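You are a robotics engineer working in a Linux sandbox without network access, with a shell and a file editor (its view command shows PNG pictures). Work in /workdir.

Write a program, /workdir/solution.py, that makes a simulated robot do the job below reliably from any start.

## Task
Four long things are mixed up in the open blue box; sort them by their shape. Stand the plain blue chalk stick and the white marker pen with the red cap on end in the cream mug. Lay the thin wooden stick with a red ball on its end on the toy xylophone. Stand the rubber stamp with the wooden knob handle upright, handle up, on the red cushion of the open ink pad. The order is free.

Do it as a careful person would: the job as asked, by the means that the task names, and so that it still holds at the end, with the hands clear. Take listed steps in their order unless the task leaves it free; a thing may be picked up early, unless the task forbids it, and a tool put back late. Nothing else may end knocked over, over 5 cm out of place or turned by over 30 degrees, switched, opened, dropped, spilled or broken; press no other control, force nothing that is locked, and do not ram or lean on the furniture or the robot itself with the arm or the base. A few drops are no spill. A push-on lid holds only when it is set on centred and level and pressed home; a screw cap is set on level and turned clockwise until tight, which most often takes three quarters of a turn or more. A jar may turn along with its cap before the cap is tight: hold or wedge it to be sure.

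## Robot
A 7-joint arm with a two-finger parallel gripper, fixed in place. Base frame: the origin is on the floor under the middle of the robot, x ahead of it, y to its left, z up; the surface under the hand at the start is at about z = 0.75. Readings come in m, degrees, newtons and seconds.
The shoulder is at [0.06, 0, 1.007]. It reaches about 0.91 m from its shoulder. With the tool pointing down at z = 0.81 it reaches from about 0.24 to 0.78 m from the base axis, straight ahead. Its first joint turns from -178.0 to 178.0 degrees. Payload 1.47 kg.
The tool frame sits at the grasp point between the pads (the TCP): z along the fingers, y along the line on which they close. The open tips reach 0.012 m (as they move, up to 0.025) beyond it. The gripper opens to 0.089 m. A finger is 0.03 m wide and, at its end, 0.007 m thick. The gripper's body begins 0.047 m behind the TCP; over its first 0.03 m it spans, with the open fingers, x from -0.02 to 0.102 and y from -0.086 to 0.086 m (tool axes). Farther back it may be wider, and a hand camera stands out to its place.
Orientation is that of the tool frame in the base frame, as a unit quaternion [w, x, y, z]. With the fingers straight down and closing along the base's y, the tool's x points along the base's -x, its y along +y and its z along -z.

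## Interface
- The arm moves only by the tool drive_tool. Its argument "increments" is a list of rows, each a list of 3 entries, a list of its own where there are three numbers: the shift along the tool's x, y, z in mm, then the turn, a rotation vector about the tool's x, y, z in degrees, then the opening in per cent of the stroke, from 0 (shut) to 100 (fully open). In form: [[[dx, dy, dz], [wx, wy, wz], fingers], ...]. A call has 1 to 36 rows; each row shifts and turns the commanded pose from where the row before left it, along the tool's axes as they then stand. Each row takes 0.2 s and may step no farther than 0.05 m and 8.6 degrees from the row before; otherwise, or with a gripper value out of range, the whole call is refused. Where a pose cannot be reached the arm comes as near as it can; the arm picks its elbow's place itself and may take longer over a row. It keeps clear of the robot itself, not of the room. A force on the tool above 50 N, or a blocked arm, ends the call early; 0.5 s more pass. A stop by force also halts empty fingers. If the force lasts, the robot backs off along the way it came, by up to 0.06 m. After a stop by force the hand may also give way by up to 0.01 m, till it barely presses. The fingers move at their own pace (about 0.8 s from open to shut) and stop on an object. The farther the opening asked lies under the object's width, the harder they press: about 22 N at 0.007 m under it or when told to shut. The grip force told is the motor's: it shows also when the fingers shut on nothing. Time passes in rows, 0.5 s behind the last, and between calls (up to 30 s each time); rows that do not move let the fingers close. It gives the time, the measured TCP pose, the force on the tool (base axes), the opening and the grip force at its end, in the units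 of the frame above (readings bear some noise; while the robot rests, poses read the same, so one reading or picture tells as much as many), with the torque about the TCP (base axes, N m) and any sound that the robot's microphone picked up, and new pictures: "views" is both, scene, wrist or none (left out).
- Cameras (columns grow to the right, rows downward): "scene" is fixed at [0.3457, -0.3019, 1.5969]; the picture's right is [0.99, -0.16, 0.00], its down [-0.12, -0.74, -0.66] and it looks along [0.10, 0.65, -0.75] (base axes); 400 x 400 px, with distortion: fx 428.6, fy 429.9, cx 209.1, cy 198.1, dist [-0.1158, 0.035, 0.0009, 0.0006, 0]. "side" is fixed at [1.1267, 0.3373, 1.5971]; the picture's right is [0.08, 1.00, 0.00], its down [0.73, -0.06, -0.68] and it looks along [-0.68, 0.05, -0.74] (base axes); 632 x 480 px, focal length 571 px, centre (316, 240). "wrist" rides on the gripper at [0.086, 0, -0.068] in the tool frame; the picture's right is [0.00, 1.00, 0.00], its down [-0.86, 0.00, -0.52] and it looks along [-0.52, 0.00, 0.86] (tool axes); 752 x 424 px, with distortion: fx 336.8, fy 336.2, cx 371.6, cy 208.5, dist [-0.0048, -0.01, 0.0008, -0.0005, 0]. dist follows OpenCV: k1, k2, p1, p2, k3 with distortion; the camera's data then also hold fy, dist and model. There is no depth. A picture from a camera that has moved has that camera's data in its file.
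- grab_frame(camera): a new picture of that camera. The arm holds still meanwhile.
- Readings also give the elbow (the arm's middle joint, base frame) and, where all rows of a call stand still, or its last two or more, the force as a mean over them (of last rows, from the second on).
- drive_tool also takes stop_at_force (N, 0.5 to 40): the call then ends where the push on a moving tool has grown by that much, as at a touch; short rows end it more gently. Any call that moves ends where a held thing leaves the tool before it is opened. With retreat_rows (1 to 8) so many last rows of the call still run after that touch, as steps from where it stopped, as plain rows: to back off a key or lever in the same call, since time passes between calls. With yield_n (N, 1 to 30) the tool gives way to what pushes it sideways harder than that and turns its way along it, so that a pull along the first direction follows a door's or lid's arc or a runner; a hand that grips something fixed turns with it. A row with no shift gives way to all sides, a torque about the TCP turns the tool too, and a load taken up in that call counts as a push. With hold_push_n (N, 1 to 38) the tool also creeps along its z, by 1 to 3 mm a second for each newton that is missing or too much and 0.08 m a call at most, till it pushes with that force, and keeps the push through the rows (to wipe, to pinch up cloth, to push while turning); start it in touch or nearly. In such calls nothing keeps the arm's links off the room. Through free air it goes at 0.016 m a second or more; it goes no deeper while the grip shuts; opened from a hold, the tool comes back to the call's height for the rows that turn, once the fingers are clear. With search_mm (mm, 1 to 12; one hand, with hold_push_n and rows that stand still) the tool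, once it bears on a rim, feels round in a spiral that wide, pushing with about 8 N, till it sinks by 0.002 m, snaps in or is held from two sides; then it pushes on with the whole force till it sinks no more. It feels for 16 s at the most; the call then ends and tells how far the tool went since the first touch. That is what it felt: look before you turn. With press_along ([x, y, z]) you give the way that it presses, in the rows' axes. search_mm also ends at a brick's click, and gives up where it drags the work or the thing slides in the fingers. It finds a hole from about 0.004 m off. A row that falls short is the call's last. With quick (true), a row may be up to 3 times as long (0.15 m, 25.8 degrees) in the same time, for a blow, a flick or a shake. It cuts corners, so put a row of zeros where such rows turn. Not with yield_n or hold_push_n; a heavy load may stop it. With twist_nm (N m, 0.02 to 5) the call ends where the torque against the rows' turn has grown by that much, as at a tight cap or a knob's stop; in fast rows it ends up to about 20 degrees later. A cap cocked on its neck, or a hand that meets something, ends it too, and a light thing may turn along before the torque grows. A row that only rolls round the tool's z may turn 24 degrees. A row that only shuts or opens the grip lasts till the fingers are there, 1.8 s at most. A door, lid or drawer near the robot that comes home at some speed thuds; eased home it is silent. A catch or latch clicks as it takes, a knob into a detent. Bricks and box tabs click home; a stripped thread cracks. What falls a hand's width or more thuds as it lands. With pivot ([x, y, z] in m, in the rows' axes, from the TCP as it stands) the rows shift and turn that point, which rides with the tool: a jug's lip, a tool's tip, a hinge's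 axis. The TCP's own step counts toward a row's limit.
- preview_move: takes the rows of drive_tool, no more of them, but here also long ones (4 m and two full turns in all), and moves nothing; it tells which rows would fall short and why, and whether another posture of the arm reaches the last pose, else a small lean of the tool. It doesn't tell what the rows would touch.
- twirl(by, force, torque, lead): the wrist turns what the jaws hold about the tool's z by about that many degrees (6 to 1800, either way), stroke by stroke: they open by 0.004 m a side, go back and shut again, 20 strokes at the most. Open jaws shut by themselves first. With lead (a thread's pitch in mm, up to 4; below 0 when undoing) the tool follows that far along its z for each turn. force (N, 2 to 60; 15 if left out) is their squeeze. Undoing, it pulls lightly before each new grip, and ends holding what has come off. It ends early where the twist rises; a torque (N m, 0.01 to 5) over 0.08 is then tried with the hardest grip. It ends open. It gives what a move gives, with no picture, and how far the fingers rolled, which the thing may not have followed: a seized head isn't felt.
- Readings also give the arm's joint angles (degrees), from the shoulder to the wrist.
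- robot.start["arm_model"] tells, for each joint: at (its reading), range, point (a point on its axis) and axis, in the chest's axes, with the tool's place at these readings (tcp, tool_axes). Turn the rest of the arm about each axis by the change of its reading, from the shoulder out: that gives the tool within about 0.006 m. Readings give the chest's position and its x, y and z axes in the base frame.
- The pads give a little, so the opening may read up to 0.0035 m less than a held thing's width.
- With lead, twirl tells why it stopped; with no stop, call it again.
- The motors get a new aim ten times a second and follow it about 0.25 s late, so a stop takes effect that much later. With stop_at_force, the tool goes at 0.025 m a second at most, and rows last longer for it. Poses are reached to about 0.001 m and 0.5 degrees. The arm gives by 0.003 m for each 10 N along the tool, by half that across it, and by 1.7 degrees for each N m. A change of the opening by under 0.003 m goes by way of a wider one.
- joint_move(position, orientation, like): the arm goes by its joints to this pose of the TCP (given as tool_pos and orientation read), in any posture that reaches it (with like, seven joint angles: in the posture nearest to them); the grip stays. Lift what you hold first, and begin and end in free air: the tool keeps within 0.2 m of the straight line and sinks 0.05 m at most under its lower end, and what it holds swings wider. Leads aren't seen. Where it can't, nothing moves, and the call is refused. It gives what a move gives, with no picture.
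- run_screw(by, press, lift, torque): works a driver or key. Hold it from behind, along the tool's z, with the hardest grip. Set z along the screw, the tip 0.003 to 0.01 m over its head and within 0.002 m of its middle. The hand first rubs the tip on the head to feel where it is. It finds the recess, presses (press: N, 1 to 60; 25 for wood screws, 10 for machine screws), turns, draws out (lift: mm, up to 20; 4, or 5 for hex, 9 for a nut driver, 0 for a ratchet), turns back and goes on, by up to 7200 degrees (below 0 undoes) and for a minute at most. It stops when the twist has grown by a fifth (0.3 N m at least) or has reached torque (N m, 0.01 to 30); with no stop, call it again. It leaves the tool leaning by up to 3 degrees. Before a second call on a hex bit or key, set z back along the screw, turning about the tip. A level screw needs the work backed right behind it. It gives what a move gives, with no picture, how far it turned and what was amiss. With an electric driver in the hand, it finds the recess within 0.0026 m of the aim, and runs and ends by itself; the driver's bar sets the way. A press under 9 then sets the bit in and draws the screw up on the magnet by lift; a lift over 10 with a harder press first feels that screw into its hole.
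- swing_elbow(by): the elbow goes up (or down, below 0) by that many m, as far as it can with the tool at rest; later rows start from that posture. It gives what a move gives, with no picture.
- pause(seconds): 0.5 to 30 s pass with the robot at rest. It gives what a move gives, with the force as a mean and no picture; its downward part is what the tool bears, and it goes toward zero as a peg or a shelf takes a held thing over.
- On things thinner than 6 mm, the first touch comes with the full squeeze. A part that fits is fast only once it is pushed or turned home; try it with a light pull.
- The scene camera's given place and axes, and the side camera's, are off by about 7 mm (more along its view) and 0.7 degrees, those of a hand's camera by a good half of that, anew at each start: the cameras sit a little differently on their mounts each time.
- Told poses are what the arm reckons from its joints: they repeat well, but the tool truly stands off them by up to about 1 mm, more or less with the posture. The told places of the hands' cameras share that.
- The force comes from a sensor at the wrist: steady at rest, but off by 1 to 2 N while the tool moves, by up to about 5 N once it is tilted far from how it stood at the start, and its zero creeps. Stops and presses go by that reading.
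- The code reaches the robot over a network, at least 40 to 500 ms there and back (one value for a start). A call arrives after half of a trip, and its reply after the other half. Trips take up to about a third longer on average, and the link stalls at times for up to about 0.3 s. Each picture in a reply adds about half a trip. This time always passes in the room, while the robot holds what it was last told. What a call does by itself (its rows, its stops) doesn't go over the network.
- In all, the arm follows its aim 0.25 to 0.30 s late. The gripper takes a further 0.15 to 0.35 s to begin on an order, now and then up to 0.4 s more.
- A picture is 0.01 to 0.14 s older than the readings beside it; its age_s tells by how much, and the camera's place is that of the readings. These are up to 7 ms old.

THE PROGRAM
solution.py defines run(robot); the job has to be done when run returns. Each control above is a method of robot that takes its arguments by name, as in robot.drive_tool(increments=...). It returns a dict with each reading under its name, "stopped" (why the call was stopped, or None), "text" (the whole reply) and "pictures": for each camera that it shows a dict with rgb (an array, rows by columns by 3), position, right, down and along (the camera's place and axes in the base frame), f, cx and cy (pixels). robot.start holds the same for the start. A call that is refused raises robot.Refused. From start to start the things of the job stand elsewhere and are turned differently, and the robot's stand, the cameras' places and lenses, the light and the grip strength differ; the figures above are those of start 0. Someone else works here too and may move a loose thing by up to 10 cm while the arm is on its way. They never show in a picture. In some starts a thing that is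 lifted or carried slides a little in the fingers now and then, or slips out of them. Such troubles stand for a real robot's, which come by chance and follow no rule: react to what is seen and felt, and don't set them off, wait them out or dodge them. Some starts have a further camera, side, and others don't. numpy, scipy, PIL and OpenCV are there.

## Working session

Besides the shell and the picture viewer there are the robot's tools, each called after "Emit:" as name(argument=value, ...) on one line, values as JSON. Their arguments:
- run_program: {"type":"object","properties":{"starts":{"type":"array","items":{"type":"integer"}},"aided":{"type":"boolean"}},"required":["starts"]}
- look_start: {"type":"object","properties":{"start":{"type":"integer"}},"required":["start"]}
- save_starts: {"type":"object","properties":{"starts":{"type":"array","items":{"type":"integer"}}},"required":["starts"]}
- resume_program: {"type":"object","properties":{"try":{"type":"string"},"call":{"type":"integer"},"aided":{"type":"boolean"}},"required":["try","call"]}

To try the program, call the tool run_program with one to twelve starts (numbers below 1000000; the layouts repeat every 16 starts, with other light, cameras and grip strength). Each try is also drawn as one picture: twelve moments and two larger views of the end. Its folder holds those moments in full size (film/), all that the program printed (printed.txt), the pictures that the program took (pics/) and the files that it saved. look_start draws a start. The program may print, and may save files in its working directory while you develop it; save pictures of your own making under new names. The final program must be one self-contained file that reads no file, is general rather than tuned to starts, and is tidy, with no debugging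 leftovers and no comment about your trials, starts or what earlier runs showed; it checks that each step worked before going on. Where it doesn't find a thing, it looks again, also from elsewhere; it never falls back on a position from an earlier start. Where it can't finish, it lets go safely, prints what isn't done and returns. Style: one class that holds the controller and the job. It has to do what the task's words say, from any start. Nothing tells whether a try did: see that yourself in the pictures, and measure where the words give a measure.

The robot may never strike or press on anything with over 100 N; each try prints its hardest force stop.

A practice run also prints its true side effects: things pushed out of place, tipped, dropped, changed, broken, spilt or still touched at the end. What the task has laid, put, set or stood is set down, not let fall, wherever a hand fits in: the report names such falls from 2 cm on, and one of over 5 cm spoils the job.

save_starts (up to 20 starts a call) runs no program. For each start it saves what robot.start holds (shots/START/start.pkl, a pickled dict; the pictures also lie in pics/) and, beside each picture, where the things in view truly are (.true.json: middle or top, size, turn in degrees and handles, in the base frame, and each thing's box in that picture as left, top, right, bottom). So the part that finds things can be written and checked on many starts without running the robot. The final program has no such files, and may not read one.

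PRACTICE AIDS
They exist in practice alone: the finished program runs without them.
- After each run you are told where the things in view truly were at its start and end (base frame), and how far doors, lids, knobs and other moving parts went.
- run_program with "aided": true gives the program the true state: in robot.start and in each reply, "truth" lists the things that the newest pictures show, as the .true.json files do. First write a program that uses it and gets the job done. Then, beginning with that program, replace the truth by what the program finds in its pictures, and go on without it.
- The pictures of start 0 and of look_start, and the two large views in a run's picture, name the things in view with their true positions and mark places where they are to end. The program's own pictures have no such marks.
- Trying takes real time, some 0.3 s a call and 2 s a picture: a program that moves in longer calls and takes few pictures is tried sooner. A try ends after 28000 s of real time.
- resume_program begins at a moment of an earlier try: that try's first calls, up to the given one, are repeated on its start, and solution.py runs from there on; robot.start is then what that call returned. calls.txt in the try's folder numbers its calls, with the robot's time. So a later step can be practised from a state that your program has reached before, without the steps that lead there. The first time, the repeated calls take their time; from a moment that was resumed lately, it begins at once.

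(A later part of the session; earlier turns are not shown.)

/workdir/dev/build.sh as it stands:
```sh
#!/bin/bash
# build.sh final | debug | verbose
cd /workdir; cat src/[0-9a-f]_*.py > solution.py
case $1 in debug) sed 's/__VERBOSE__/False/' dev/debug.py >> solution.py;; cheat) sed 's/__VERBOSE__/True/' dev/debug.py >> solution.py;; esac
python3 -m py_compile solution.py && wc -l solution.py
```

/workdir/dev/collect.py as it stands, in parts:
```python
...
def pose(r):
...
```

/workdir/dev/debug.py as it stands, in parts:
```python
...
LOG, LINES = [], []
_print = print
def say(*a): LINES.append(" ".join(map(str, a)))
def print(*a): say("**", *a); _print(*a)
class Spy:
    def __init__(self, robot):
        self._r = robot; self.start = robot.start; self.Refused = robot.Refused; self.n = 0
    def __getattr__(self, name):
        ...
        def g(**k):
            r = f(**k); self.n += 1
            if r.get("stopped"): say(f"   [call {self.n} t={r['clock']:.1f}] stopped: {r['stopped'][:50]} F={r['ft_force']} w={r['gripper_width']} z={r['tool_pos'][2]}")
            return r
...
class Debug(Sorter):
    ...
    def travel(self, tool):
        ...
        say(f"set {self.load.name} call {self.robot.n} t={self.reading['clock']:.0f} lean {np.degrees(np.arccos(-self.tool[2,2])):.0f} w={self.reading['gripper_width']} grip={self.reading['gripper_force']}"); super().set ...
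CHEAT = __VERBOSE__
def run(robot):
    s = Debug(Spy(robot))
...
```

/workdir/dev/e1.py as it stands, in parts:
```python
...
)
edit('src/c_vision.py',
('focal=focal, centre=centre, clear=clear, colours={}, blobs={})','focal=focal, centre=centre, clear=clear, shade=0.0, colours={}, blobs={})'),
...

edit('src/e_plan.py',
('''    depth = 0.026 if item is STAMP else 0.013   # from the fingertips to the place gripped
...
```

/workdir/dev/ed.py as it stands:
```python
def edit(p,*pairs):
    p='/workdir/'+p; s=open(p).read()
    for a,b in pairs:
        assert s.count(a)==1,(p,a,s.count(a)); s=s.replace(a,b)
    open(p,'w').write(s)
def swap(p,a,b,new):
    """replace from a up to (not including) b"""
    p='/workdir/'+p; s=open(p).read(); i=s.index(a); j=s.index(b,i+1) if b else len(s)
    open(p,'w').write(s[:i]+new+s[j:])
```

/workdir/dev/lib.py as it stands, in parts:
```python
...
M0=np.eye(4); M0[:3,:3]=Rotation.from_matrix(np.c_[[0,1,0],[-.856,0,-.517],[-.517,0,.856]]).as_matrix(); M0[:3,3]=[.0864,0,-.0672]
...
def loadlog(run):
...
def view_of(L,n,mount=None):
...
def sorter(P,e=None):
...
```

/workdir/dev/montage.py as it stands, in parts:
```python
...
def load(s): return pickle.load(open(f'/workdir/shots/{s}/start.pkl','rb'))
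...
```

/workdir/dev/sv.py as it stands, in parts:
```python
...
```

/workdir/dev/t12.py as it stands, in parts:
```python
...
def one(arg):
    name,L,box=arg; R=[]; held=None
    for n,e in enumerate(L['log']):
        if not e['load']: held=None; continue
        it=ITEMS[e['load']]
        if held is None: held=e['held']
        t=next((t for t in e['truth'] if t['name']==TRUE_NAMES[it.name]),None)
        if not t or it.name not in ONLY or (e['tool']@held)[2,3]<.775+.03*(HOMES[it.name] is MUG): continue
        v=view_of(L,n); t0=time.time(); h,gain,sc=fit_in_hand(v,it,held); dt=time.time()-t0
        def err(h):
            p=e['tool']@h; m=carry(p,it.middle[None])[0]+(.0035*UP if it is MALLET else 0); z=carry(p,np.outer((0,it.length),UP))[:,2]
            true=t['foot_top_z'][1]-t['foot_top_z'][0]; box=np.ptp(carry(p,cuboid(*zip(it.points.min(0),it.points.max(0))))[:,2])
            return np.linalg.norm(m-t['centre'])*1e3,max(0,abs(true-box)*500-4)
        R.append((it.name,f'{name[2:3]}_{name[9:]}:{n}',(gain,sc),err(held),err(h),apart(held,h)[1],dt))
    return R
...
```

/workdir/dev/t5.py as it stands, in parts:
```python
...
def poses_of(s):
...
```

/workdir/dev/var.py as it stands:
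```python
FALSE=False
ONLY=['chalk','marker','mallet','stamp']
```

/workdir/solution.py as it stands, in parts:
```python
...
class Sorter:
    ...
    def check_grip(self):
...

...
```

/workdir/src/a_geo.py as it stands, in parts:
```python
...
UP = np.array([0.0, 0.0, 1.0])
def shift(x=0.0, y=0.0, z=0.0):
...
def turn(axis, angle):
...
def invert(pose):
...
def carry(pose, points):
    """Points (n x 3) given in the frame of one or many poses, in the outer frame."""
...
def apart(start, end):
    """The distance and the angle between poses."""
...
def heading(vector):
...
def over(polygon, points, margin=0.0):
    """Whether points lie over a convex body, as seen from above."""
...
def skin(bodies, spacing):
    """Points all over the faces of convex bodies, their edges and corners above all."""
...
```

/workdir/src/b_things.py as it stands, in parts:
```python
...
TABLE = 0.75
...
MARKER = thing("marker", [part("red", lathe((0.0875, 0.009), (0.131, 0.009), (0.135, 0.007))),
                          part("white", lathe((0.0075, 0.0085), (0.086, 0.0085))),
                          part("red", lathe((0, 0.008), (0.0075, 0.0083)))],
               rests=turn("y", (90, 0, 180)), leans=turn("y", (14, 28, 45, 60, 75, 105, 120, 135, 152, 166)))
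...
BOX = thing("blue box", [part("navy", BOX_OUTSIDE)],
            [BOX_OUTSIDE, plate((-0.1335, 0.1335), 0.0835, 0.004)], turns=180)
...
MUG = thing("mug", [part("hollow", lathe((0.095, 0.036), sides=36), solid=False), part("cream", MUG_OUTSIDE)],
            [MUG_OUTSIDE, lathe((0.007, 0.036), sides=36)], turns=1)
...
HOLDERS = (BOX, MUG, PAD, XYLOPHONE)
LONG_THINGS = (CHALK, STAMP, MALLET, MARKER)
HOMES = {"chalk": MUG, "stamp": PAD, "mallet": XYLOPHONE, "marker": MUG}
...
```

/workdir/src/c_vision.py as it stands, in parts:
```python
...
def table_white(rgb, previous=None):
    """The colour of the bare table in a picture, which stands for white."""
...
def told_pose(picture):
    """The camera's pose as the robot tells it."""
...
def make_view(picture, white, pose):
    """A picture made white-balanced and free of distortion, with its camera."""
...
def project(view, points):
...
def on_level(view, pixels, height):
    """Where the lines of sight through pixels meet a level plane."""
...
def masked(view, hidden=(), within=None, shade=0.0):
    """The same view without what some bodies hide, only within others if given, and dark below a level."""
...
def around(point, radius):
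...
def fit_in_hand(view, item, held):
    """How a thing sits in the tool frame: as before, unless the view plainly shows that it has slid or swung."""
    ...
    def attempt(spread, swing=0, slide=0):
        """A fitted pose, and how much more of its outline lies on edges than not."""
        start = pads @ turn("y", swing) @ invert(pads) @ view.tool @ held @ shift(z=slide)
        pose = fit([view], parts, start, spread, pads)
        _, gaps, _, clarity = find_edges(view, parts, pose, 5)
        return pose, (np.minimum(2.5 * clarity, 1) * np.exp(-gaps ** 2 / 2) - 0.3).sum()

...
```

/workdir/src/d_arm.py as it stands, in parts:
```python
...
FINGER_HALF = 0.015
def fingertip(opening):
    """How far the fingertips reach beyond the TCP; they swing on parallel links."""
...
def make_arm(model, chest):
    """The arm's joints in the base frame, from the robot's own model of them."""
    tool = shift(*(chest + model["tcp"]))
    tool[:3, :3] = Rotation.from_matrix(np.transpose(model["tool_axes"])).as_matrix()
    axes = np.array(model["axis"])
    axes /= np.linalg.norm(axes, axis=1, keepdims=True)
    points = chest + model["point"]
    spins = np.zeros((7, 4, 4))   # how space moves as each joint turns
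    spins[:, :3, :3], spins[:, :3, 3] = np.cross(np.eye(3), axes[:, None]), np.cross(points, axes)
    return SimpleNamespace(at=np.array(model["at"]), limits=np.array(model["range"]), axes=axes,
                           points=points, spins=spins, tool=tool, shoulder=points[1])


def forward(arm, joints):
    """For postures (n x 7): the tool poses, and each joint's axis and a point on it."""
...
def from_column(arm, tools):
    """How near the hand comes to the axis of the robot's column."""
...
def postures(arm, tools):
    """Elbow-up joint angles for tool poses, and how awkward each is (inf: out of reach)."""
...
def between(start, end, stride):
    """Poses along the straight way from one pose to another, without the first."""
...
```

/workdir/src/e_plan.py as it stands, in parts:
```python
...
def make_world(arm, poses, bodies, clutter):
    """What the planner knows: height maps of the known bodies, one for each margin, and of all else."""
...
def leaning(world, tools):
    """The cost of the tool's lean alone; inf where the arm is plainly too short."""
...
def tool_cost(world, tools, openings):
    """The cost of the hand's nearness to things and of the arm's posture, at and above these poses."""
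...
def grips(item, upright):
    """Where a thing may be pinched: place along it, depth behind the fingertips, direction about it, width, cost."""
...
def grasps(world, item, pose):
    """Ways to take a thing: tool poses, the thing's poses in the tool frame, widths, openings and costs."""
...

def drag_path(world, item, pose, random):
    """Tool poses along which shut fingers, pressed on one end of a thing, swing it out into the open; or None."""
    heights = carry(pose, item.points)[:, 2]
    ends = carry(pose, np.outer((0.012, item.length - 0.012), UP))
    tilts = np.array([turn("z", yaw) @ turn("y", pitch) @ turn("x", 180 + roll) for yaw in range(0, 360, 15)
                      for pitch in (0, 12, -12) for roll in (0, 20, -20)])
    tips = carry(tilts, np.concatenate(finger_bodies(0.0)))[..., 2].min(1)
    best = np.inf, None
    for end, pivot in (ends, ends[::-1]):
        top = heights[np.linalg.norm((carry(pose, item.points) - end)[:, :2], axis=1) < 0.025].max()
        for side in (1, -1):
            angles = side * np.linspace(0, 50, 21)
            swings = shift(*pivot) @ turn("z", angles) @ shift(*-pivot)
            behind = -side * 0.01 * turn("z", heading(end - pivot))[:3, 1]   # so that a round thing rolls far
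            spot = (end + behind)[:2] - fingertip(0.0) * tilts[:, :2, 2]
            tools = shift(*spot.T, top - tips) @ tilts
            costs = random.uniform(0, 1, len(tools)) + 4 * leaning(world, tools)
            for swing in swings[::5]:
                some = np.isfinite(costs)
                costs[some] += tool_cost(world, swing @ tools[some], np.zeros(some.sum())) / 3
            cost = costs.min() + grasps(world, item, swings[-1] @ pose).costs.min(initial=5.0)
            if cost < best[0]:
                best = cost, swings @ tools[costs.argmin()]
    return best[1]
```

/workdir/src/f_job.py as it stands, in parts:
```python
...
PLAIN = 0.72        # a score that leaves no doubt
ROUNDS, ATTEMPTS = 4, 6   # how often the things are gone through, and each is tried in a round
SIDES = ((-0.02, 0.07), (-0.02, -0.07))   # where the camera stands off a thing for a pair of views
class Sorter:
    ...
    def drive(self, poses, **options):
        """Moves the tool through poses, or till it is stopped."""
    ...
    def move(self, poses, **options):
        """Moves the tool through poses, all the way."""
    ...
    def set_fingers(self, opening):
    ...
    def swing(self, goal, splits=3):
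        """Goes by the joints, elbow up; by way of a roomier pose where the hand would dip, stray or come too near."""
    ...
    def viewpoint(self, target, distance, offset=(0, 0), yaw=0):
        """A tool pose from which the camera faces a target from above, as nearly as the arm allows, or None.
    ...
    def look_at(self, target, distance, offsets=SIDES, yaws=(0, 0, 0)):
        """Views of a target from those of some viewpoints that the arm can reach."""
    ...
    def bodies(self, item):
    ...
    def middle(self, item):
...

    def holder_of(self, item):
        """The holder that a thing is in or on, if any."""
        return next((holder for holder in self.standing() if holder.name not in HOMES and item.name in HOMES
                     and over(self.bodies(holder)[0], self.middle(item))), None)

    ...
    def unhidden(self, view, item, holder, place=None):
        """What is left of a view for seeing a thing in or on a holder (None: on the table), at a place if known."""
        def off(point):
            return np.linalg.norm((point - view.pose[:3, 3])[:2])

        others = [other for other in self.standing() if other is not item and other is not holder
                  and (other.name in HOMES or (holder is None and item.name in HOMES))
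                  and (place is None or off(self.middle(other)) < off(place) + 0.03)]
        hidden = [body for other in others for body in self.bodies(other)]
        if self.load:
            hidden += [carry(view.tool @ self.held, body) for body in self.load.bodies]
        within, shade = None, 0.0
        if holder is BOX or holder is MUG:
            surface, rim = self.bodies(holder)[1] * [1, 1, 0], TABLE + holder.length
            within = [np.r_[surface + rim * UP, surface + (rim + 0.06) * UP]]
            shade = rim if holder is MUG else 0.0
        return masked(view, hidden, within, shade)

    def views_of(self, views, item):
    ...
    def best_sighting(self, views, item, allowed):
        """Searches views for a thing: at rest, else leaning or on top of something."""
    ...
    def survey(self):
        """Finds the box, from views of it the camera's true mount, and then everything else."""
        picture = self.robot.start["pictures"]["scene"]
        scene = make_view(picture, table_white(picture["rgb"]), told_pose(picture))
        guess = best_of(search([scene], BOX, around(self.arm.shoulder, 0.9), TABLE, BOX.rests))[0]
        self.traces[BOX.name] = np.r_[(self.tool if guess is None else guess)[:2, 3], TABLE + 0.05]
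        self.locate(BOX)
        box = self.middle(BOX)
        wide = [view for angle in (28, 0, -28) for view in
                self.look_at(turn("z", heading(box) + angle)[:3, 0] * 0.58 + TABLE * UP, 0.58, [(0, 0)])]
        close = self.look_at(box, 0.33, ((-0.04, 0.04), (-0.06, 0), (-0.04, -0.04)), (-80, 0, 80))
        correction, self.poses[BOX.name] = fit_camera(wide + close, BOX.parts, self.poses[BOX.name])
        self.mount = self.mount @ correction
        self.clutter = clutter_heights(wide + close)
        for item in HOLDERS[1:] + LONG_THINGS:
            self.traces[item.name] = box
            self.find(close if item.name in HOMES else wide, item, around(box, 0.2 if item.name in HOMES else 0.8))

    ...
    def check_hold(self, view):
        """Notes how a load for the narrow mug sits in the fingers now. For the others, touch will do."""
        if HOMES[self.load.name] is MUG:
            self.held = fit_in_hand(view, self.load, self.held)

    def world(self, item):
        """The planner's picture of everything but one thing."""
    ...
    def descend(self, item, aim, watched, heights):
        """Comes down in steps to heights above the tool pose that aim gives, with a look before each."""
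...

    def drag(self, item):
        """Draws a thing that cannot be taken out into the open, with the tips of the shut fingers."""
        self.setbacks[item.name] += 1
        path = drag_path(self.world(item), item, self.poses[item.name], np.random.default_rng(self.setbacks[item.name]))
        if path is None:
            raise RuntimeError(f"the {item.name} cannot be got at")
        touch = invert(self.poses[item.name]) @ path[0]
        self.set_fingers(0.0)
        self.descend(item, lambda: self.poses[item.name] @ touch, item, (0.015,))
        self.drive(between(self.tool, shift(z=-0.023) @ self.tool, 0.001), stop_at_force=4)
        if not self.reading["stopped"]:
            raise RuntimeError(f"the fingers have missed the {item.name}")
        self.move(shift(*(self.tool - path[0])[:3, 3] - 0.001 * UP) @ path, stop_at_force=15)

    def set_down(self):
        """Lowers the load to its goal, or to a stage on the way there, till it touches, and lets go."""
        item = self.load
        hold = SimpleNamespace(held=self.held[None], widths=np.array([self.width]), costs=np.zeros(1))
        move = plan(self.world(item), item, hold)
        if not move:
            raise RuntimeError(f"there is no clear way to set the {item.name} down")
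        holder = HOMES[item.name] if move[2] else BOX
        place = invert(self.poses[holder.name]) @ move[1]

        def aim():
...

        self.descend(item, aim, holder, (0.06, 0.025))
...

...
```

```bash
cd /workdir; grep -n -A26 "take marker" runs/014_start8/log.txt | head -42 | cut -c1-140; grep -A8 "take chalk" runs/014_start8/log.txt | cut -c1-140;  grep -A12 "take stamp" runs/014_start15/log.txt | cut -c1-140
```

```text
92:take marker call 160 t=312
93-  confirm marker v66 True 0.75/1.00 moved 0.9mm 0.0deg err [ 0.8  0.1 -0. ] tilt 0
94-  TRUTH marker pen moved [  -1. -114.   -1.] between v66 and v67
95-  confirm marker v67 False 0.01/1.00 moved 0.0mm 0.0deg err [  1.8 114.1   1. ] tilt 54
96-** setback: the marker has moved
97-  find blue box v[68, 69] True 0.1s 0.89/0.98 [0.45  0.303 0.798] up 1.00 err [ 1.3 -0.4  0.5] tilt 0
98-  find marker v[68, 69] True 0.5s 0.85/1.00 [0.449 0.189 0.763] up 0.00 err [0.8 0.4 1. ] tilt 54
99-  find blue box v[70, 71] True 0.1s 0.88/0.85 [0.451 0.303 0.798] up 1.00 err [ 1.7 -0.   0.5] tilt 0
100-  find marker v[70, 71] True 0.3s 0.77/0.94 [0.449 0.189 0.763] up -0.00 err [1.3 0.1 1. ] tilt 54
101-  find chalk v[72, 73] True 0.1s 0.82/0.98 [0.241 0.077 0.805] up 1.00 err [ 1.2 -2.1 -0. ] tilt 0
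102-  find mug v[72, 73] True 0.1s 0.70/0.62 [0.236 0.081 0.798] up 1.00 err [ 1.2 -2. ]
103:take marker call 179 t=347
104-** x: no plan
105-  find mug v[74, 75] True 0.1s 0.68/0.61 [0.236 0.081 0.797] up 1.00 err [ 0.8 -2. ]
106-  find chalk v[74, 75] True 0.1s 0.81/0.98 [0.241 0.077 0.805] up 1.00 err [ 0.7 -2.2 -0. ] tilt 0
107-  find ink pad v[76, 77] True 0.1s 0.71/0.78 [0.375 0.61  0.758] up 1.00 err [0.3 0.6]
108-  find stamp v[76, 77] True 0.4s 0.78/1.00 [0.373 0.611 0.803] up 1.00 err [ 1.1  0.4 -0. ] tilt 0
109-  find xylophone v[78, 79] True 0.2s 0.93/0.80 [0.642 0.318 0.77 ] up 1.00 err [ 1.3 -0.7 -1. ] tilt 0
110-  find mallet v[78, 79] True 0.2s 0.94/1.00 [0.644 0.312 0.797] up 0.04 err [-1.   0.2  3. ] tilt 105
111-  find blue box v[80, 81] True 0.1s 0.88/0.85 [0.45  0.303 0.798] up 1.00 err [1.3 0.3 0.5] tilt 0
112-  find marker v[80, 81] True 0.3s 0.77/0.93 [0.449 0.189 0.763] up -0.00 err [1.  0.2 1. ] tilt 54
113-  find chalk v[82, 83] True 0.1s 0.83/0.98 [0.241 0.077 0.805] up 1.00 err [ 0.9 -2.  -0. ] tilt 0
114-  find mug v[82, 83] True 0.1s 0.70/0.60 [0.236 0.081 0.798] up 1.00 err [ 0.9 -1.9]
115:take marker call 200 t=384
116-** x: no plan
117-** x: drag marker call 200
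118-** setback: the marker cannot be got at
119-  find blue box v[84, 85] True 0.1s 0.87/0.77 [0.451 0.303 0.798] up 1.00 err [2.1 0.3 0.5] tilt 0
120-  find marker v[84, 85] True 0.3s 0.77/0.93 [0.449 0.189 0.763] up -0.00 err [1.3 0.2 1. ] tilt 54
121-  find chalk v[86, 87] True 0.1s 0.83/0.98 [0.241 0.077 0.805] up 1.00 err [ 1.  -2.1 -0. ] tilt 0
122-  find mug v[86, 87] True 0.1s 0.71/0.60 [0.236 0.081 0.797] up 1.00 err [ 1.1 -1.8]
123:take marker call 208 t=398
124-** x: no plan
125-** x: drag marker call 208
126-** setback: the marker cannot be got at
127-  find blue box v[88, 89] True 0.1s 0.86/0.77 [0.451 0.304 0.798] up 1.00 err [2.3 0.5 0.5] tilt 0
128-  find marker v[88, 89] True 0.3s 0.80/0.91 [0.449 0.189 0.763] up -0.00 err [1.5 0.3 1. ] tilt 54
129-  find chalk v[90, 91] True 0.1s 0.83/0.98 [0.241 0.077 0.805] up 1.00 err [ 1.1 -2.2 -0. ] tilt 0
130-  find mug v[90, 91] True 0.1s 0.68/0.61 [0.236 0.081 0.797] up 1.00 err [ 1.  -2.1]
131:take marker call 216 t=412
132-** x: no plan
133-** x: drag marker call 216
take chalk call 48 t=91
  confirm chalk v24 True 0.71/1.00 moved 0.3mm 0.0deg err [ 1.7 -1.   0. ] tilt 0
  confirm chalk v25 True 0.71/0.96 moved 0.8mm 0.0deg err [ 1.5 -1.8  0. ] tilt 0
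  hold chalk v26 moved 0.0mm 0.0deg w=0.0198 err [1.  0.1 0.5] tilt 1
set chalk call 57 t=110 lean 8 w=0.0198 grip=27.5
  hold chalk v27 moved 1.6mm 0.9deg w=0.0198 err [ 2.1 -1.2 -0.8] tilt 1
  confirm mug v27 True 0.75/0.88 moved 1.0mm 0.0deg err [ 1.9 -1.7]
  hold chalk v28 moved 0.0mm 0.0deg w=0.0198 err [ 2.3 -1.7 -1.2] tilt 1
  confirm mug v28 True 0.71/0.69 moved 0.6mm 0.0deg err [ 2.8 -0.8]
take stamp call 79 t=161
  confirm stamp v36 True 0.59/1.00 moved 3.6mm 0.0deg err [-2.8 -2.5 -0. ] tilt 0
  confirm stamp v37 True 0.42/1.00 moved 0.7mm 0.0deg err [-2.2 -2.8 -0. ] tilt 0
  hold stamp v38 moved 0.0mm 0.0deg w=0.0308 err [-2.  -2.9 -0.1] tilt 0
set stamp call 88 t=179 lean 16 w=0.0308 grip=27.5
  hold stamp v39 moved 0.0mm 0.0deg w=0.0308 err [-0.2  2.8 -0.1] tilt 0
  confirm ink pad v39 True 0.74/0.91 moved 0.6mm 0.0deg err [ 0.4 -0.6]
  hold stamp v40 moved 0.0mm 0.0deg w=0.0308 err [-0.3  3.5 -0.5] tilt 0
  confirm ink pad v40 True 0.73/0.75 moved 2.0mm 0.0deg err [-0.8 -2.2]
   [call 94 t=197.8] stopped: stopped in row 31: the force on the tool changed b F=[-0.2, 1.0, 0.3] w=0.0308 z=0.831
  hold stamp v41 moved 0.0mm 0.0deg w=0.0308 err [-0.4  2.9 -0.4] tilt 0
  find ink pad v[42, 43] True 0.1s 0.72/0.85 [0.324 0.665 0.758] up 1.00 err [-0.8 -0.4]
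  find stamp v[42, 43] True 0.2s 0.80/1.00 [0.324 0.658 0.803] up 1.00 err [-0.1 -0.9 -0. ] tilt 0
```

```bash
cd /workdir/dev; python3 sv.py 2 014_start8:29,30 014_start7:65,66
```

```text
(no output)
```

View /workdir/dev/v.png

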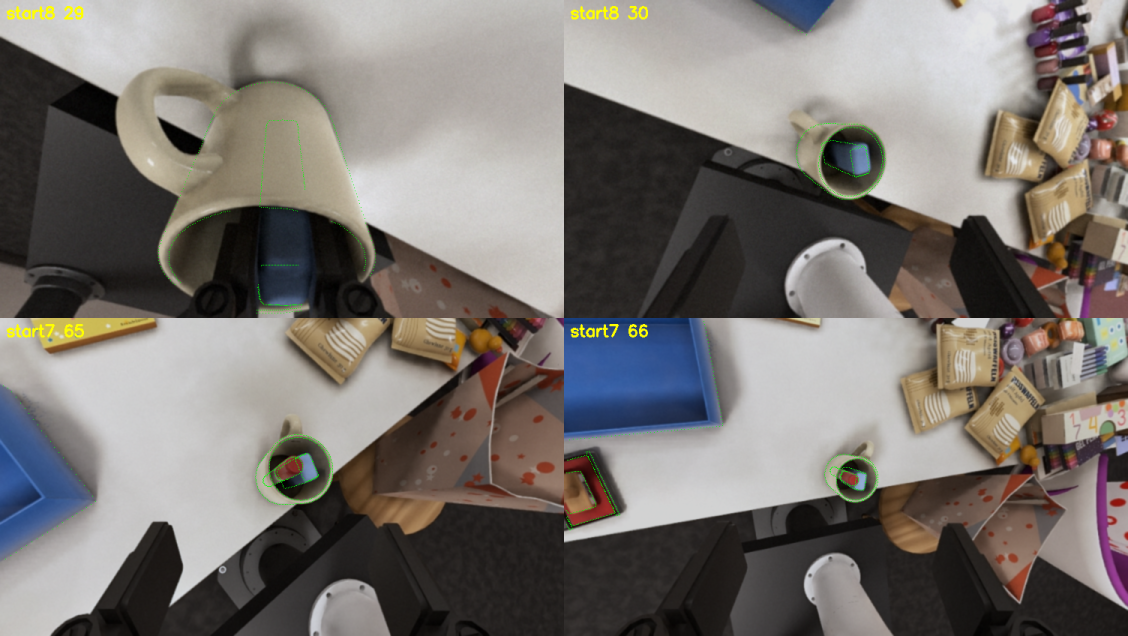

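```bash
cd /workdir; cat > /tmp/e.py <<'E'
import sys; sys.path.insert(0,'/workdir/dev')
from ed import *
swap('src/e_plan.py','def drag_path(',None,'''def drag_stroke(world, item, pose, random):
    """The tool poses between which the tips of the shut fingers draw a thing out into the open, or None.

    A round thing rolls back along the fingertips as they go, so a stroke is twice what they reach behind it."""
    points = carry(pose, skin(item.bodies, 0.004))
    tilts = np.array([turn("z", half + yaw) @ turn("y", pitch) @ turn("x", 180 + roll) @ shift(z=-fingertip(0.0))
                      for half in (0, 180) for yaw in (0, 15, -15) for pitch in (0, 8, -8) for roll in (0, 20, -20)])
    best = np.inf, None
    for across in np.r_[pose[:3, :2].T, -pose[:3, :2].T]:
        if abs(across[2]) > 0.5:
            continue
        course = turn("z", heading(across))
        way = course[:3, 0]
        prospect = grasps(world, item, shift(*0.04 * way) @ pose).costs.min(initial=5.0)
        for place in {grip[0] for grip in grips(item, False)}:
            spot = pose[:3, 3] + place * pose[:3, 2]
            spot[2] = points[around(spot, 0.012)(points[:, :2]), 2].max()
            for behind in (0.025, 0.02, 0.015, 0.01, 0.005):
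                tools = shift(*spot + (FINGER_HALF - behind) * way) @ course @ tilts
                costs = prospect + random.uniform(0, 0.5) + 4 * leaning(world, tools) - 120 * behind
                for ahead in (0.0, 0.05):
                    some = costs < best[0]
                    costs[some] += tool_cost(world, shift(*ahead * way) @ tools[some], np.zeros(some.sum()))
                if costs.min() < best[0]:
                    start = tools[costs.argmin()]
                    best = costs.min(), np.array([start, shift(*2 * behind * way) @ start])
    return best[1]
''')
swap('src/f_job.py','    def drag(','    def set_down','''    def drag(self, item):
        """Draws a thing that cannot be taken out into the open, with the tips of the shut fingers."""
        self.setbacks[item.name] += 1
        random = np.random.default_rng(self.setbacks[item.name])
        stroke = drag_stroke(self.world(item), item, self.poses[item.name], random)
        if stroke is None:
            raise RuntimeError(f"the {item.name} cannot be got at")
        touch = invert(self.poses[item.name]) @ stroke[0]
        self.set_fingers(0.0)
        self.descend(item, lambda: self.poses[item.name] @ touch, item, (0.012,))
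        self.drive(between(self.tool, shift(z=-0.02) @ self.tool, 0.001), stop_at_force=3)
        if not self.reading["stopped"]:
            raise RuntimeError(f"the fingers have missed the {item.name}")
        self.move(between(self.tool, stroke[1] @ invert(stroke[0]) @ self.tool, 0.002), hold_push_n=4)

''')
edit('src/f_job.py',('''                  and (place is None or''','''                  and (holder is not MUG or other.length > item.length)
                  and (place is None or'''),
('''            self.held = fit_in_hand(view, self.load, self.held)
''','''            below = [body for holder in (BOX, MUG) for body in self.bodies(holder)[:1]
                     if carry(self.tool @ self.held, self.load.points)[:, 2].min() < body[:, 2].max()]
            self.held = fit_in_hand(view, self.load, self.held)
'''))
edit('dev/debug.py',("            r = f(**k); self.n += 1\n","""            try: r = f(**k); self.n += 1
            except self.Refused as e:
                self.n += 1; say(f"   [call {self.n}] REFUSED {e} {str(k)[:300]}"); raise
"""))
E
python3 /tmp/e.py; cd dev; cat > t14.py <<'E'
from lib import *
L=loadlog('014_start8'); e=L['log'][83]; P=e['after']; st=L['start']; arm=make_arm(st['arm_model'],np.array(st['chest position']))
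it=MARKER
w=make_world(arm,P,[carry(P[o.name],b) for o in HOLDERS+LONG_THINGS if o is not it for b in o.bodies],L['clutter'])
for d in (-.008,0,.01,.02,.03,.04):
  T=shift(0,d)@P[it.name]; t0=time.time(); H=grasps(w,it,T); s=drag_stroke(w,it,T,np.random.default_rng(1)); B=invert(P[BOX.name])
  print(carry(B@T,it.middle[None]),len(H.costs),time.time()-t0,None if s is None else ((B@s[0]@shift(z=.025))[:3,3],(B@s[0])[:3,2],(B@s[0])[:3,0],apart(*s)[0]))
L=loadlog('014_start7'); e=L['log'][65]; S=sorter(e['poses']); S.arm=arm=make_arm(L['start']['arm_model'],np.array(L['start']['chest position'])); S.mount=e['mount']; q=postures(arm,e['tool'][None])[0][0]; S.reading={'joint angles':q}
print('at',e['tool'][:3,3],e['tool'][:3,2],e['tool'][:3,0],q.round())
for off in SIDES:
    T=S.viewpoint(S.middle(MARKER),.3,off); j,c=postures(arm,T[None]); print(T[:3,3],T[:3,2],T[:3,0],j.round(),c,from_column(arm,T))
way,_,pts=forward(arm,np.linspace(q,j[0],11)); print(from_column(arm,way), np.linalg.norm(way[5, :3, 3] - (way[0] + way[-1])[:3, 3] / 2))
print(S.best_sighting([view_of(L,65)],MARKER,around(S.middle(MARKER),.2))[1])
E
OMP_NUM_THREADS=1 python3 t14.py
```

```text
[[-0.1221 -0.0017  0.013 ]] 0 0.5741982460021973 (array([-0.1124, -0.0049,  0.0206]), array([-0.1388,  0.0101, -0.9903]), array([ 0.9877, -0.0717, -0.1392]), np.float64(0.010000000000000009))
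[[-0.1141 -0.0015  0.013 ]] 0 0.7058794498443604 (array([-0.1044, -0.0047,  0.0206]), array([-0.1388,  0.0101, -0.9903]), array([ 0.9877, -0.0717, -0.1392]), np.float64(0.010000000000000009))
[[-0.1041 -0.0013  0.013 ]] 0 0.6379024982452393 (array([-0.1093, -0.0034,  0.0206]), array([-0.1388,  0.0101, -0.9903]), array([ 0.9877, -0.0717, -0.1392]), np.float64(0.04))
[[-0.0941 -0.001   0.013 ]] 0 0.8077259063720703 (array([-0.1043, -0.0028,  0.0206]), array([-0.1388,  0.0101, -0.9903]), array([ 0.9877, -0.0717, -0.1392]), np.float64(0.05000000000000001))
[[-0.0841 -0.0008  0.013 ]] 0 0.990692138671875 (array([-0.0943, -0.0025,  0.0206]), array([-0.1388,  0.0101, -0.9903]), array([ 0.9877, -0.0717, -0.1392]), np.float64(0.05000000000000001))
[[-0.0741 -0.0005  0.013 ]] 11 0.7741456031799316 (array([-0.0843, -0.0023,  0.0206]), array([-0.1315,  0.0457, -0.9903]), array([ 0.9355, -0.3249, -0.1392]), np.float64(0.04999999999999998))
at [0.2792 0.0447 1.0077] [ 0.3878 -0.5209 -0.7605] [ 0.6984 -0.3723  0.6112] [ 47. -56.   5. 159. -35.  88.  88.]
[0.279  0.0449 1.0077] [ 0.3893 -0.5198 -0.7604] [ 0.6991 -0.3707  0.6114] [[ 48. -56.   5. 159. -35.  88.  88.]] [1.3237] 0.18574387363689093
[ 0.2617 -0.092   1.0082] [ 0.4987  0.4158 -0.7605] [0.7726 0.1845 0.6075] [[-61. -57.  -5. 160.  35.  88. -87.]] [1.3754] 0.1843389956048166
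[0.1859 0.179  0.1743 0.1716 0.1709 0.1733 0.1713 0.1715 0.1738 0.178  0.1843] 0.07185281702558687
0.9626315789473684
```

```bash
cd /workdir/dev; cat > t14.py <<'E'
from lib import *
st=load(11); p=st['pictures']['side']; v=make_view(p,table_white(p['rgb']),told_pose(p))
print(on_level(v,np.array([[393,177.],[468,203]]),.74))
for z in (.9,1.,1.1,1.2,1.3,1.4): print(z,project(v,np.array([[-.1,.14,z]])))
E
OMP_NUM_THREADS=1 python3 t14.py
```

```text
[[ 0.0617  0.0197  0.74  ]
 [-0.1066  0.1761  0.74  ]]
0.9 [[473.2718 146.6208]]
1.0 [[482.4099 111.5258]]
1.1 [[492.6754  72.1007]]
1.2 [[504.2909  27.4911]]
1.3 [[517.5413 -23.3974]]
1.4 [[532.7979 -81.9909]]
```

View /workdir/runs/014_start7/film/01_247s.png

```text
The path /workdir/runs/014_start7/film/01_247s.png does not exist. Please provide a valid path.
```

```bash
cd /workdir; ls runs/014_start7/film; python3 - <<'E'
import pickle
s=pickle.load(open('/workdir/shots/11/start.pkl','rb')); print(s.keys()); print(s['text'][:1500] if 'text' in s else '')
E
```

```text
00_0s.png
01_89s.png
02_188s.png
03_295s.png
04_558s.png
05_857s.png
06_1177s.png
07_1608s.png
08_2197s.png
09_2570s.png
10_3002s.png
11_3465s.png
dict_keys(['stopped', 'text', 'clock', 'tool_pos', 'orientation', 'ft_force', 'moment', 'gripper_width', 'gripper_force', 'joint angles', 'elbow', 'chest position', 'chest axes', 'pictures', 'arm_model'])
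clock: 0.0
tool_pos: [0.4089, 0.276, 1.048]
orientation: [0.001, 0.0, 1.0, 0.001]
ft_force: [0.0, 0.0, 0.0]
moment: [0.0, 0.0, 0.0]
gripper_width: 0.0888
gripper_force: 0.0
joint angles: [38.6, -6.8, -0.2, 111.1, 0.0, 75.6, -141.7]
elbow: [0.074, 0.0112, 1.304]
chest position: [-0.0, -0.0001, 1.0072]
chest axes: [[1.0, -0.0002, 0.0], [0.0002, 1.0, 0.0], [0.0, 0.0, 1.0]]
```

```bash
cd /workdir; cat > /tmp/e.py <<'E'
import sys; sys.path.insert(0,'/workdir/dev')
from ed import *
edit('src/d_arm.py',('''    return SimpleNamespace(at=np.array(model["at"]), limits=np.array(model["range"]), axes=axes,
''','''    limits = np.array(model["range"], float)
    limits[1, 0] = -46.0          # leaning farther back, the elbow would meet the pole behind the arm
    return SimpleNamespace(at=np.array(model["at"]), limits=limits, axes=axes,
'''))
edit('src/e_plan.py',("- 120 * behind","- 200 * behind"))
edit('src/f_job.py',('''            below = [body for holder in (BOX, MUG) for body in self.bodies(holder)[:1]
                     if carry(self.tool @ self.held, self.load.points)[:, 2].min() < body[:, 2].max()]
            self.held = fit_in_hand(view, self.load, self.held)
''','''            self.held = fit_in_hand(view, self.load, self.held)
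'''))
E
python3 /tmp/e.py; cd dev; OMP_NUM_THREADS=1 python3 t5.py 0 1 2 3 4 5 6 7 8 9 10 11 12 13 14 15 | grep -E "NO|^(11|7|8|15|10) chalk" | cut -c1-170; cat > t14.py <<'E'
from t5 import *
arm,P=poses_of(8); S=sorter(P); S.arm=arm; S.mount=M0; S.reading={'joint angles':np.array([30,0,0,110,0,70,0.])}
for r in (.22,.25,.3,.35,.4,.5,.7,.9):
  for d,offs in ((.3,SIDES[:1]),(.45,((0.04, 0.1), (-0.1, -0.1)))):
    for off in offs:
      t=np.array([r,0,.8]); T=S.viewpoint(t,d,off)
      if T is None: print(r,d,None); continue
      j,c=postures(arm,T[None]); print(r,d,((T@M0)[:3,3]-t).round(2),j[0].round().astype(int),c.round(1),end=' | ')
  print()
E
OMP_NUM_THREADS=1 python3 t14.py
```

```text
7 chalk 1.3 op 0.044 at 0.088 lean 8 up -0.1 q [ 24  24   0 105   4  58  22] 0.0 -> lean 8 up -0.1 q [-10 -29   0 164   0  53   0] 0.6 0.2+1.0s
8 chalk 2.5 op 0.044 at 0.096 lean 24 up -0.4 q [22 28  1 98  9 77 20] 0.0 -> lean 24 up -0.4 q [ 26 -24   0 159  -2  69  -3] 0.6 0.2+1.0s
10 chalk 1.3 op 0.044 at 0.088 lean 8 up -0.1 q [ 26  17   0 116   4  54  24] 0.0 -> lean 8 up -0.1 q [ 20 -27   0 163  -2  52  -8] 0.5 0.2+0.9s
11 chalk 1.3 op 0.044 at 0.088 lean 8 up -0.1 q [ 24  24   0 105   4  58  22] 0.0 -> lean 8 up -0.1 q [-18 -21   0 159   2  50  11] 0.3 0.2+0.6s
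15 chalk 2.5 op 0.044 at 0.096 lean 24 up -0.4 q [22 28  1 98  9 77 20] 0.0 -> lean 24 up -0.4 q [  3 -24   0 159  -3  69  -5] 0.6 0.2+1.0s
0.22 0.3 [0.04 0.11 0.27] [ 65 -23   2 145 -25 101 128] [2.] | 0.22 0.45 [0.06 0.12 0.43] [ 63 -27   2 121 -27 119 115] [1.3] | 0.22 0.45 [-0.06 -0.17  0.41] [ -91  -22   -2  125   25  126 -143] [2.] | 
0.25 0.3 [0.04 0.11 0.27] [ 60 -20   2 143 -29  98 125] [1.1] | 0.25 0.45 [0.06 0.12 0.43] [ 58 -25   2 120 -30 116 111] [0.8] | 0.25 0.45 [-0.06 -0.17  0.41] [ -86  -22   -2  125   29  124 -138] [1.5] | 
0.3 0.3 [0.   0.11 0.28] [ 60 -21   3 145 -35  95 128] [0.9] | 0.3 0.45 [0.06 0.12 0.43] [ 52 -20   1 116 -33 111 106] [0.5] | 0.3 0.45 [-0.06 -0.17  0.41] [ -77  -21   -2  125   34  119 -131] [0.9] | 
0.35 0.3 [0.   0.08 0.29] [ 46 -26   3 146 -38  85 118] [0.8] | 0.35 0.45 [0.06 0.12 0.43] [ 44 -31   2 125 -34  93  72] [0.9] | 0.35 0.45 [-0.06 -0.12  0.43] [ -63  -31   -3  129   38  110 -120] [1.3] | 
0.4 0.3 [0.   0.08 0.29] [ 40 -19   2 141 -41  81 115] [0.5] | 0.4 0.45 [0.06 0.12 0.43] [ 38 -24   1 120 -35  88  68] [0.5] | 0.4 0.45 [-0.06 -0.12  0.43] [ -55  -27   -3  126   41  103 -115] [0.8] | 
0.5 0.3 [0.   0.08 0.29] [ 10 -31   4 152 -32  35  33] [0.8] | 0.5 0.45 [0.06 0.12 0.43] [ 21 -19   0 115 -23  67  24] [0.2] | 0.5 0.45 [-0.06 -0.12  0.43] [-38 -33  -3 133  45  75 -77] [1.1] | 
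0.7 0.3 [0.   0.08 0.29] [ 10   8  -2 115 -33  32  29] [0.1] | 0.7 0.45 [0.06 0.12 0.43] [ 16  20  -2  71 -20  69  15] [0.1] | 0.7 0.45 [-0.12 -0.11  0.42] [-11 -19  -2 130  41  31 -36] [0.3] | 
0.9 0.3 [-0.04  0.08  0.29] [  9  39  -4  75 -27  31  20] [0.1] | 0.9 0.45 [-0.06  0.12  0.43] [ 12  34  -2  60 -22  51  14] [0.2] | 0.9 0.45 [-0.12 -0.11  0.42] [-12  19   3  89  33  32 -25] [0.1] | 
```

```bash
cd /workdir; cat > /tmp/e.py <<'E'
import sys; sys.path.insert(0,'/workdir/dev')
from ed import *
edit('src/f_job.py',('''            self.held = fit_in_hand(view, self.load, self.held)
''','''            points = carry(self.tool @ self.held, self.load.points)
            for holder in (BOX, MUG):
                if holder.name in self.poses and over(self.bodies(holder)[0],
                                                      points[points[:, 2] < TABLE + holder.length]).any():
                    view = masked(view, within=[self.mouth(holder, 0.15)])
            self.held = fit_in_hand(view, self.load, self.held)
'''),
('''        within, shade = None, 0.0
        if holder is BOX or holder is MUG:
            surface, rim = self.bodies(holder)[1] * [1, 1, 0], TABLE + holder.length
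            within = [np.r_[surface + rim * UP, surface + (rim + 0.06) * UP]]
            shade = rim if holder is MUG else 0.0
        return masked(view, hidden, within, shade)
''','''        within = [self.mouth(holder, 0.06)] if holder is BOX or holder is MUG else None
        return masked(view, hidden, within, TABLE + MUG.length if holder is MUG else 0.0)
'''),
('''    def holder_of(''','''    def mouth(self, holder, height):
        """The space above the opening of the box or the mug; what is inside is seen through it."""
        opening = self.bodies(holder)[1] * [1, 1, 0] + (TABLE + holder.length) * UP
        return np.r_[opening, opening + height * UP]

    def holder_of('''))
edit('src/c_vision.py',("np.exp(-gaps ** 2 / 2) - 0.3).sum()","np.exp(-gaps ** 2 / 2) - 0.3).sum() - 0.4 * abs(swing)"),
("and how much more of its outline lies on edges than not.","and how much more of its outline lies on edges than not, less for a wide swing."))
edit('dev/t12.py',("h,gain,sc=fit_in_hand(v,it,held);","S=sorter(e['poses'],e); S.held=held; S.reading=dict(tool_pos=e['tool'][:3,3],orientation=np.roll(Rotation.from_matrix(e['tool'][:3,:3]).as_quat(),1)); S.check_hold(v); h=S.held; gain=sc=0;"),
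(" or (e['tool']@held)[2,3]<.775+.03*(HOMES[it.name] is MUG)",""))
E
python3 /tmp/e.py; cd dev; echo "FALSE=0; ONLY=['chalk','marker']" > var.py; OMP_NUM_THREADS=1 python3 t12.py '01[124]_*' 2>&1 | cut -c1-400; ./build.sh debug
```

```text
chalk still n=50 before 1.2 after 1.2 2.4 gain 0 0 0 base 0 t=0.4
      
chalk slid n=10 before 5.6 after 4.2 7.6 gain 0 0 0 base 0 t=0.4
      1_2:41 0+0 22>22 0d | 2_6:17 0+0 6>6 0d | 2_6:16 0+0 5>5 0d | 2_8:25 0+0 4>4 0d | 2_8:27 0+0 4>4 0d | 2_8:26 0+0 4>4 0d | 1_2:38 0+0 23>4 1d | 1_2:40 0+0 23>3 1d
marker still n=130 before 1.5 after 1.7 2.6 gain 0 0 0 base 0 t=0.9
      
marker slid n=36 before 27.6 after 7.4 30.4 gain 0 0 0 base 0 t=0.9
      2_8:91 0+0 37>37 0d | 2_8:90 0+0 37>37 0d | 2_8:88 0+0 34>34 0d | 2_8:85 0+0 33>33 0d | 2_8:82 0+0 28>28 0d | 2_8:86 0+0 53>18 60d | 2_8:89 0+0 53>16 60d | 2_8:92 0+0 54>15 61d
1516 solution.py
```

```bash
cd /workdir; cat > /tmp/e.py <<'E'
import sys; sys.path.insert(0,'/workdir/dev')
from ed import *
edit('src/f_job.py',('''        wide = [view for angle in (28, 0, -28) for view in
                self.look_at(turn("z", heading(box) + angle)[:3, 0] * 0.58 + TABLE * UP, 0.58, [(0, 0)])]
''','''        wide = [view for angle, reach in ((28, 0.58), (0, 0.62), (-28, 0.58), (-10, 0.35)) for view in
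                self.look_at(turn("z", heading(box) + angle)[:3, 0] * reach + TABLE * UP, 0.58, [(0, 0)])]
'''),("ROUNDS, ATTEMPTS = 4, 6","ROUNDS, ATTEMPTS = 4, 5"))
E
python3 /tmp/e.py; dev/build.sh debug
```

```text
1516 solution.py
```

Emit:
run_program(starts=[7,8], aided=true)

```text
start 7: the program ran to its end; ended at 516 s after 224 calls; force stops 0; side effects: none; picture: runs/015_start7/film.png
truly, at the start (base frame, m): chalk stick middle [0.535, 0.225, 0.802], turned -90.0 degrees; mug top [0.296, -0.047, 0.757], turned -37.0 degrees; rubber stamp middle [0.47, 0.215, 0.793], turned -90.0 degrees; ink pad top [0.332, 0.387, 0.764], turned 10.0 degrees; marker pen middle [0.5, 0.3, 0.763], turned 0.0 degrees; xylophone mallet middle [0.5, 0.372, 0.765], turned -32.0 degrees; toy xylophone middle [0.734, 0.332, 0.771], turned 174.0 degrees; gift box middle [0.5, 0.3, 0.798], turned -90.0 degrees; ink pad middle [0.326, 0.423, 0.758], turned 10.0 degrees; song book middle [0.661, 0.02, 0.756], turned -102.0 degrees; mug middle [0.31, -0.058, 0.797], turned -37.0 degrees
truly, at the end (base frame, m): chalk stick middle [0.298, -0.042, 0.805], turned -114.0 degrees; mug top [0.296, -0.047, 0.757], turned -37.0 degrees; rubber stamp middle [0.331, 0.388, 0.803], turned 9.0 degrees; ink pad top [0.332, 0.388, 0.764], turned 10.0 degrees; marker pen middle [0.29, -0.065, 0.824], turned 99.0 degrees; xylophone mallet middle [0.726, 0.339, 0.799], turned 84.0 degrees; toy xylophone middle [0.734, 0.332, 0.771], turned 174.0 degrees; mug middle [0.31, -0.058, 0.797], turned -37.0 degrees; rice cake bag middle [0.436, -0.289, 0.764], turned -167.0 degrees; rice cake bag middle [0.38, -0.439, 0.783], turned -134.0 degrees; rice cake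 bag middle [0.502, -0.34, 0.791], turned 179.0 degrees; bath crayon pack middle [0.332, -0.453, 0.759], turned -155.0 degrees; nail polish bottle cap middle [0.577, -0.289, 0.795], turned -90.0 degrees; nail polish bottle cap middle [0.601, -0.268, 0.795], turned -90.0 degrees; nail polish bottle middle [0.577, -0.289, 0.786], turned -90.0 degrees; bath duck middle [0.271, -0.526, 0.771], turned -167.0 degrees
truly, parts that move: rear wheels turns from 0 (shut) to 360 (open) degrees: -0 at the start, -0 to -0 on the way, -0 at the end; front wheels turns from 0 (shut) to 360 (open) degrees: -0 at the start, -0 to -0 on the way, -0 at the end
all four things are in their places
end t 515.4 calls 224 pics 86 cpu 42

start 8: the program ran to its end; ended at 495 s after 221 calls; force stops 0; side effects: none; picture: runs/015_start8/film.png
truly, at the start (base frame, m): chalk stick middle [0.485, 0.225, 0.802], turned -90.0 degrees; rubber stamp middle [0.42, 0.215, 0.793], turned -90.0 degrees; ink pad top [0.375, 0.609, 0.764], turned -112.0 degrees; marker pen middle [0.45, 0.3, 0.763], turned 0.0 degrees; xylophone mallet middle [0.45, 0.372, 0.765], turned -32.0 degrees; toy xylophone middle [0.641, 0.319, 0.771], turned 0.0 degrees; mug middle [0.238, 0.102, 0.797], turned 73.0 degrees; gift box middle [0.45, 0.3, 0.798], turned -90.0 degrees; song book middle [0.611, 0.02, 0.756], turned -102.0 degrees; nail polish bottle cap middle [0.581, -0.217, 0.795], turned -90.0 degrees; nail polish bottle cap middle [0.623, -0.205, 0.795], turned -90.0 degrees
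truly, at the end (base frame, m): chalk stick middle [0.237, 0.078, 0.805], turned -61.0 degrees; rubber stamp middle [0.372, 0.608, 0.803], turned 69.0 degrees; ink pad top [0.375, 0.609, 0.764], turned -112.0 degrees; marker pen middle [0.215, 0.095, 0.824], turned -95.0 degrees; xylophone mallet middle [0.642, 0.312, 0.802], turned -90.0 degrees; toy xylophone middle [0.641, 0.319, 0.771], turned 0.0 degrees; mug middle [0.239, 0.101, 0.797], turned 73.0 degrees; rice cake bag middle [0.386, -0.289, 0.764], turned -167.0 degrees; gift box middle [0.45, 0.3, 0.798], turned -90.0 degrees; song book middle [0.611, 0.02, 0.756], turned -102.0 degrees; nail polish bottle cap middle [0.581, -0.217, 0.795], turned -90.0 degrees; nail polish bottle cap middle [0.527, -0.289, 0.795], turned -90.0 degrees; nail polish bottle cap middle [0.551, -0.268, 0.795], turned -90.0 degrees; nail polish bottle cap middle [0.575, -0.247, 0.795], turned -90.0 degrees; nail polish bottle middle [0.581, -0.217, 0.786], turned -90.0 degrees; rice cake bag middle [0.452, -0.34, 0.791], turned 179.0 degrees
truly, parts that move: rear wheels turns from 0 (shut) to 360 (open) degrees: -0 at the start, -0 to -0 on the way, -0 at the end; front wheels turns from 0 (shut) to 360 (open) degrees: -0 at the start, -0 to -0 on the way, -0 at the end; kitchen scale tare button slides from 0 (shut) to 2 (open) mm: -0 at the start, -0 to -0 on the way, -0 at the end
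setback: the marker has moved
all four things are in their places
end t 494.4 calls 221 pics 86 cpu 41
```

```bash
cd /workdir; cat > /tmp/e.py <<'E'
import sys; sys.path.insert(0,'/workdir/dev')
from ed import *
edit('dev/debug.py',("CHEAT = __VERBOSE__\n",'''    dropped = set()
    def deliver(self, item):
        if MISCHIEF and item.name not in self.dropped:
            self.dropped.add(item.name); rng = np.random.default_rng(int(1e4 * sum(self.robot.start["tool_pos"])) + len(self.dropped) + 7 * MISCHIEF); kind = rng.choice(3, p=PLACES)
            here = carry(self.tool @ self.held, item.middle[None])[0]; box = self.poses[BOX.name]
            to = [here, carry(box, np.array([[rng.uniform(-.1, .1), rng.uniform(-.05, .05), 0]]))[0], here + rng.uniform(.4, .8) * (self.middle(HOMES[item.name]) - here)][kind]
            if kind:
                try: self.travel(shift(to[0], to[1]) @ turn("z", rng.uniform(-50, 50)) @ shift(-here[0], -here[1]) @ self.tool)
                except RuntimeError as e: say(e)
            say(f"** x: DROP {item.name} kind {kind} call {self.robot.n}")
            self.set_fingers(self.width + 0.006); self.set_fingers(0.0); self.check_grip()
        super().deliver(item)
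CHEAT, MISCHIEF, PLACES = False, __VERBOSE__, (.35, .35, .3)
'''))
open('/workdir/dev/build.sh','w').write('''#!/bin/bash
# build.sh final | debug [mischief seed]
cd /workdir; cat src/[0-9a-f]_*.py > solution.py
[ $1 = debug ] && sed "s/__VERBOSE__/${2:-0}/" dev/debug.py >> solution.py
python3 -m py_compile solution.py && wc -l solution.py
''')
edit('dev/debug.py',('def print(*a): say("**", *a); _print(*a)','def print(*a):\n    say("**", *a)\n    if LINES.count(LINES[-1]) < 3 and "slipped" not in LINES[-1]: _print(*a)'))
E
python3 /tmp/e.py; dev/build.sh debug 1
```

```text
1530 solution.py
```

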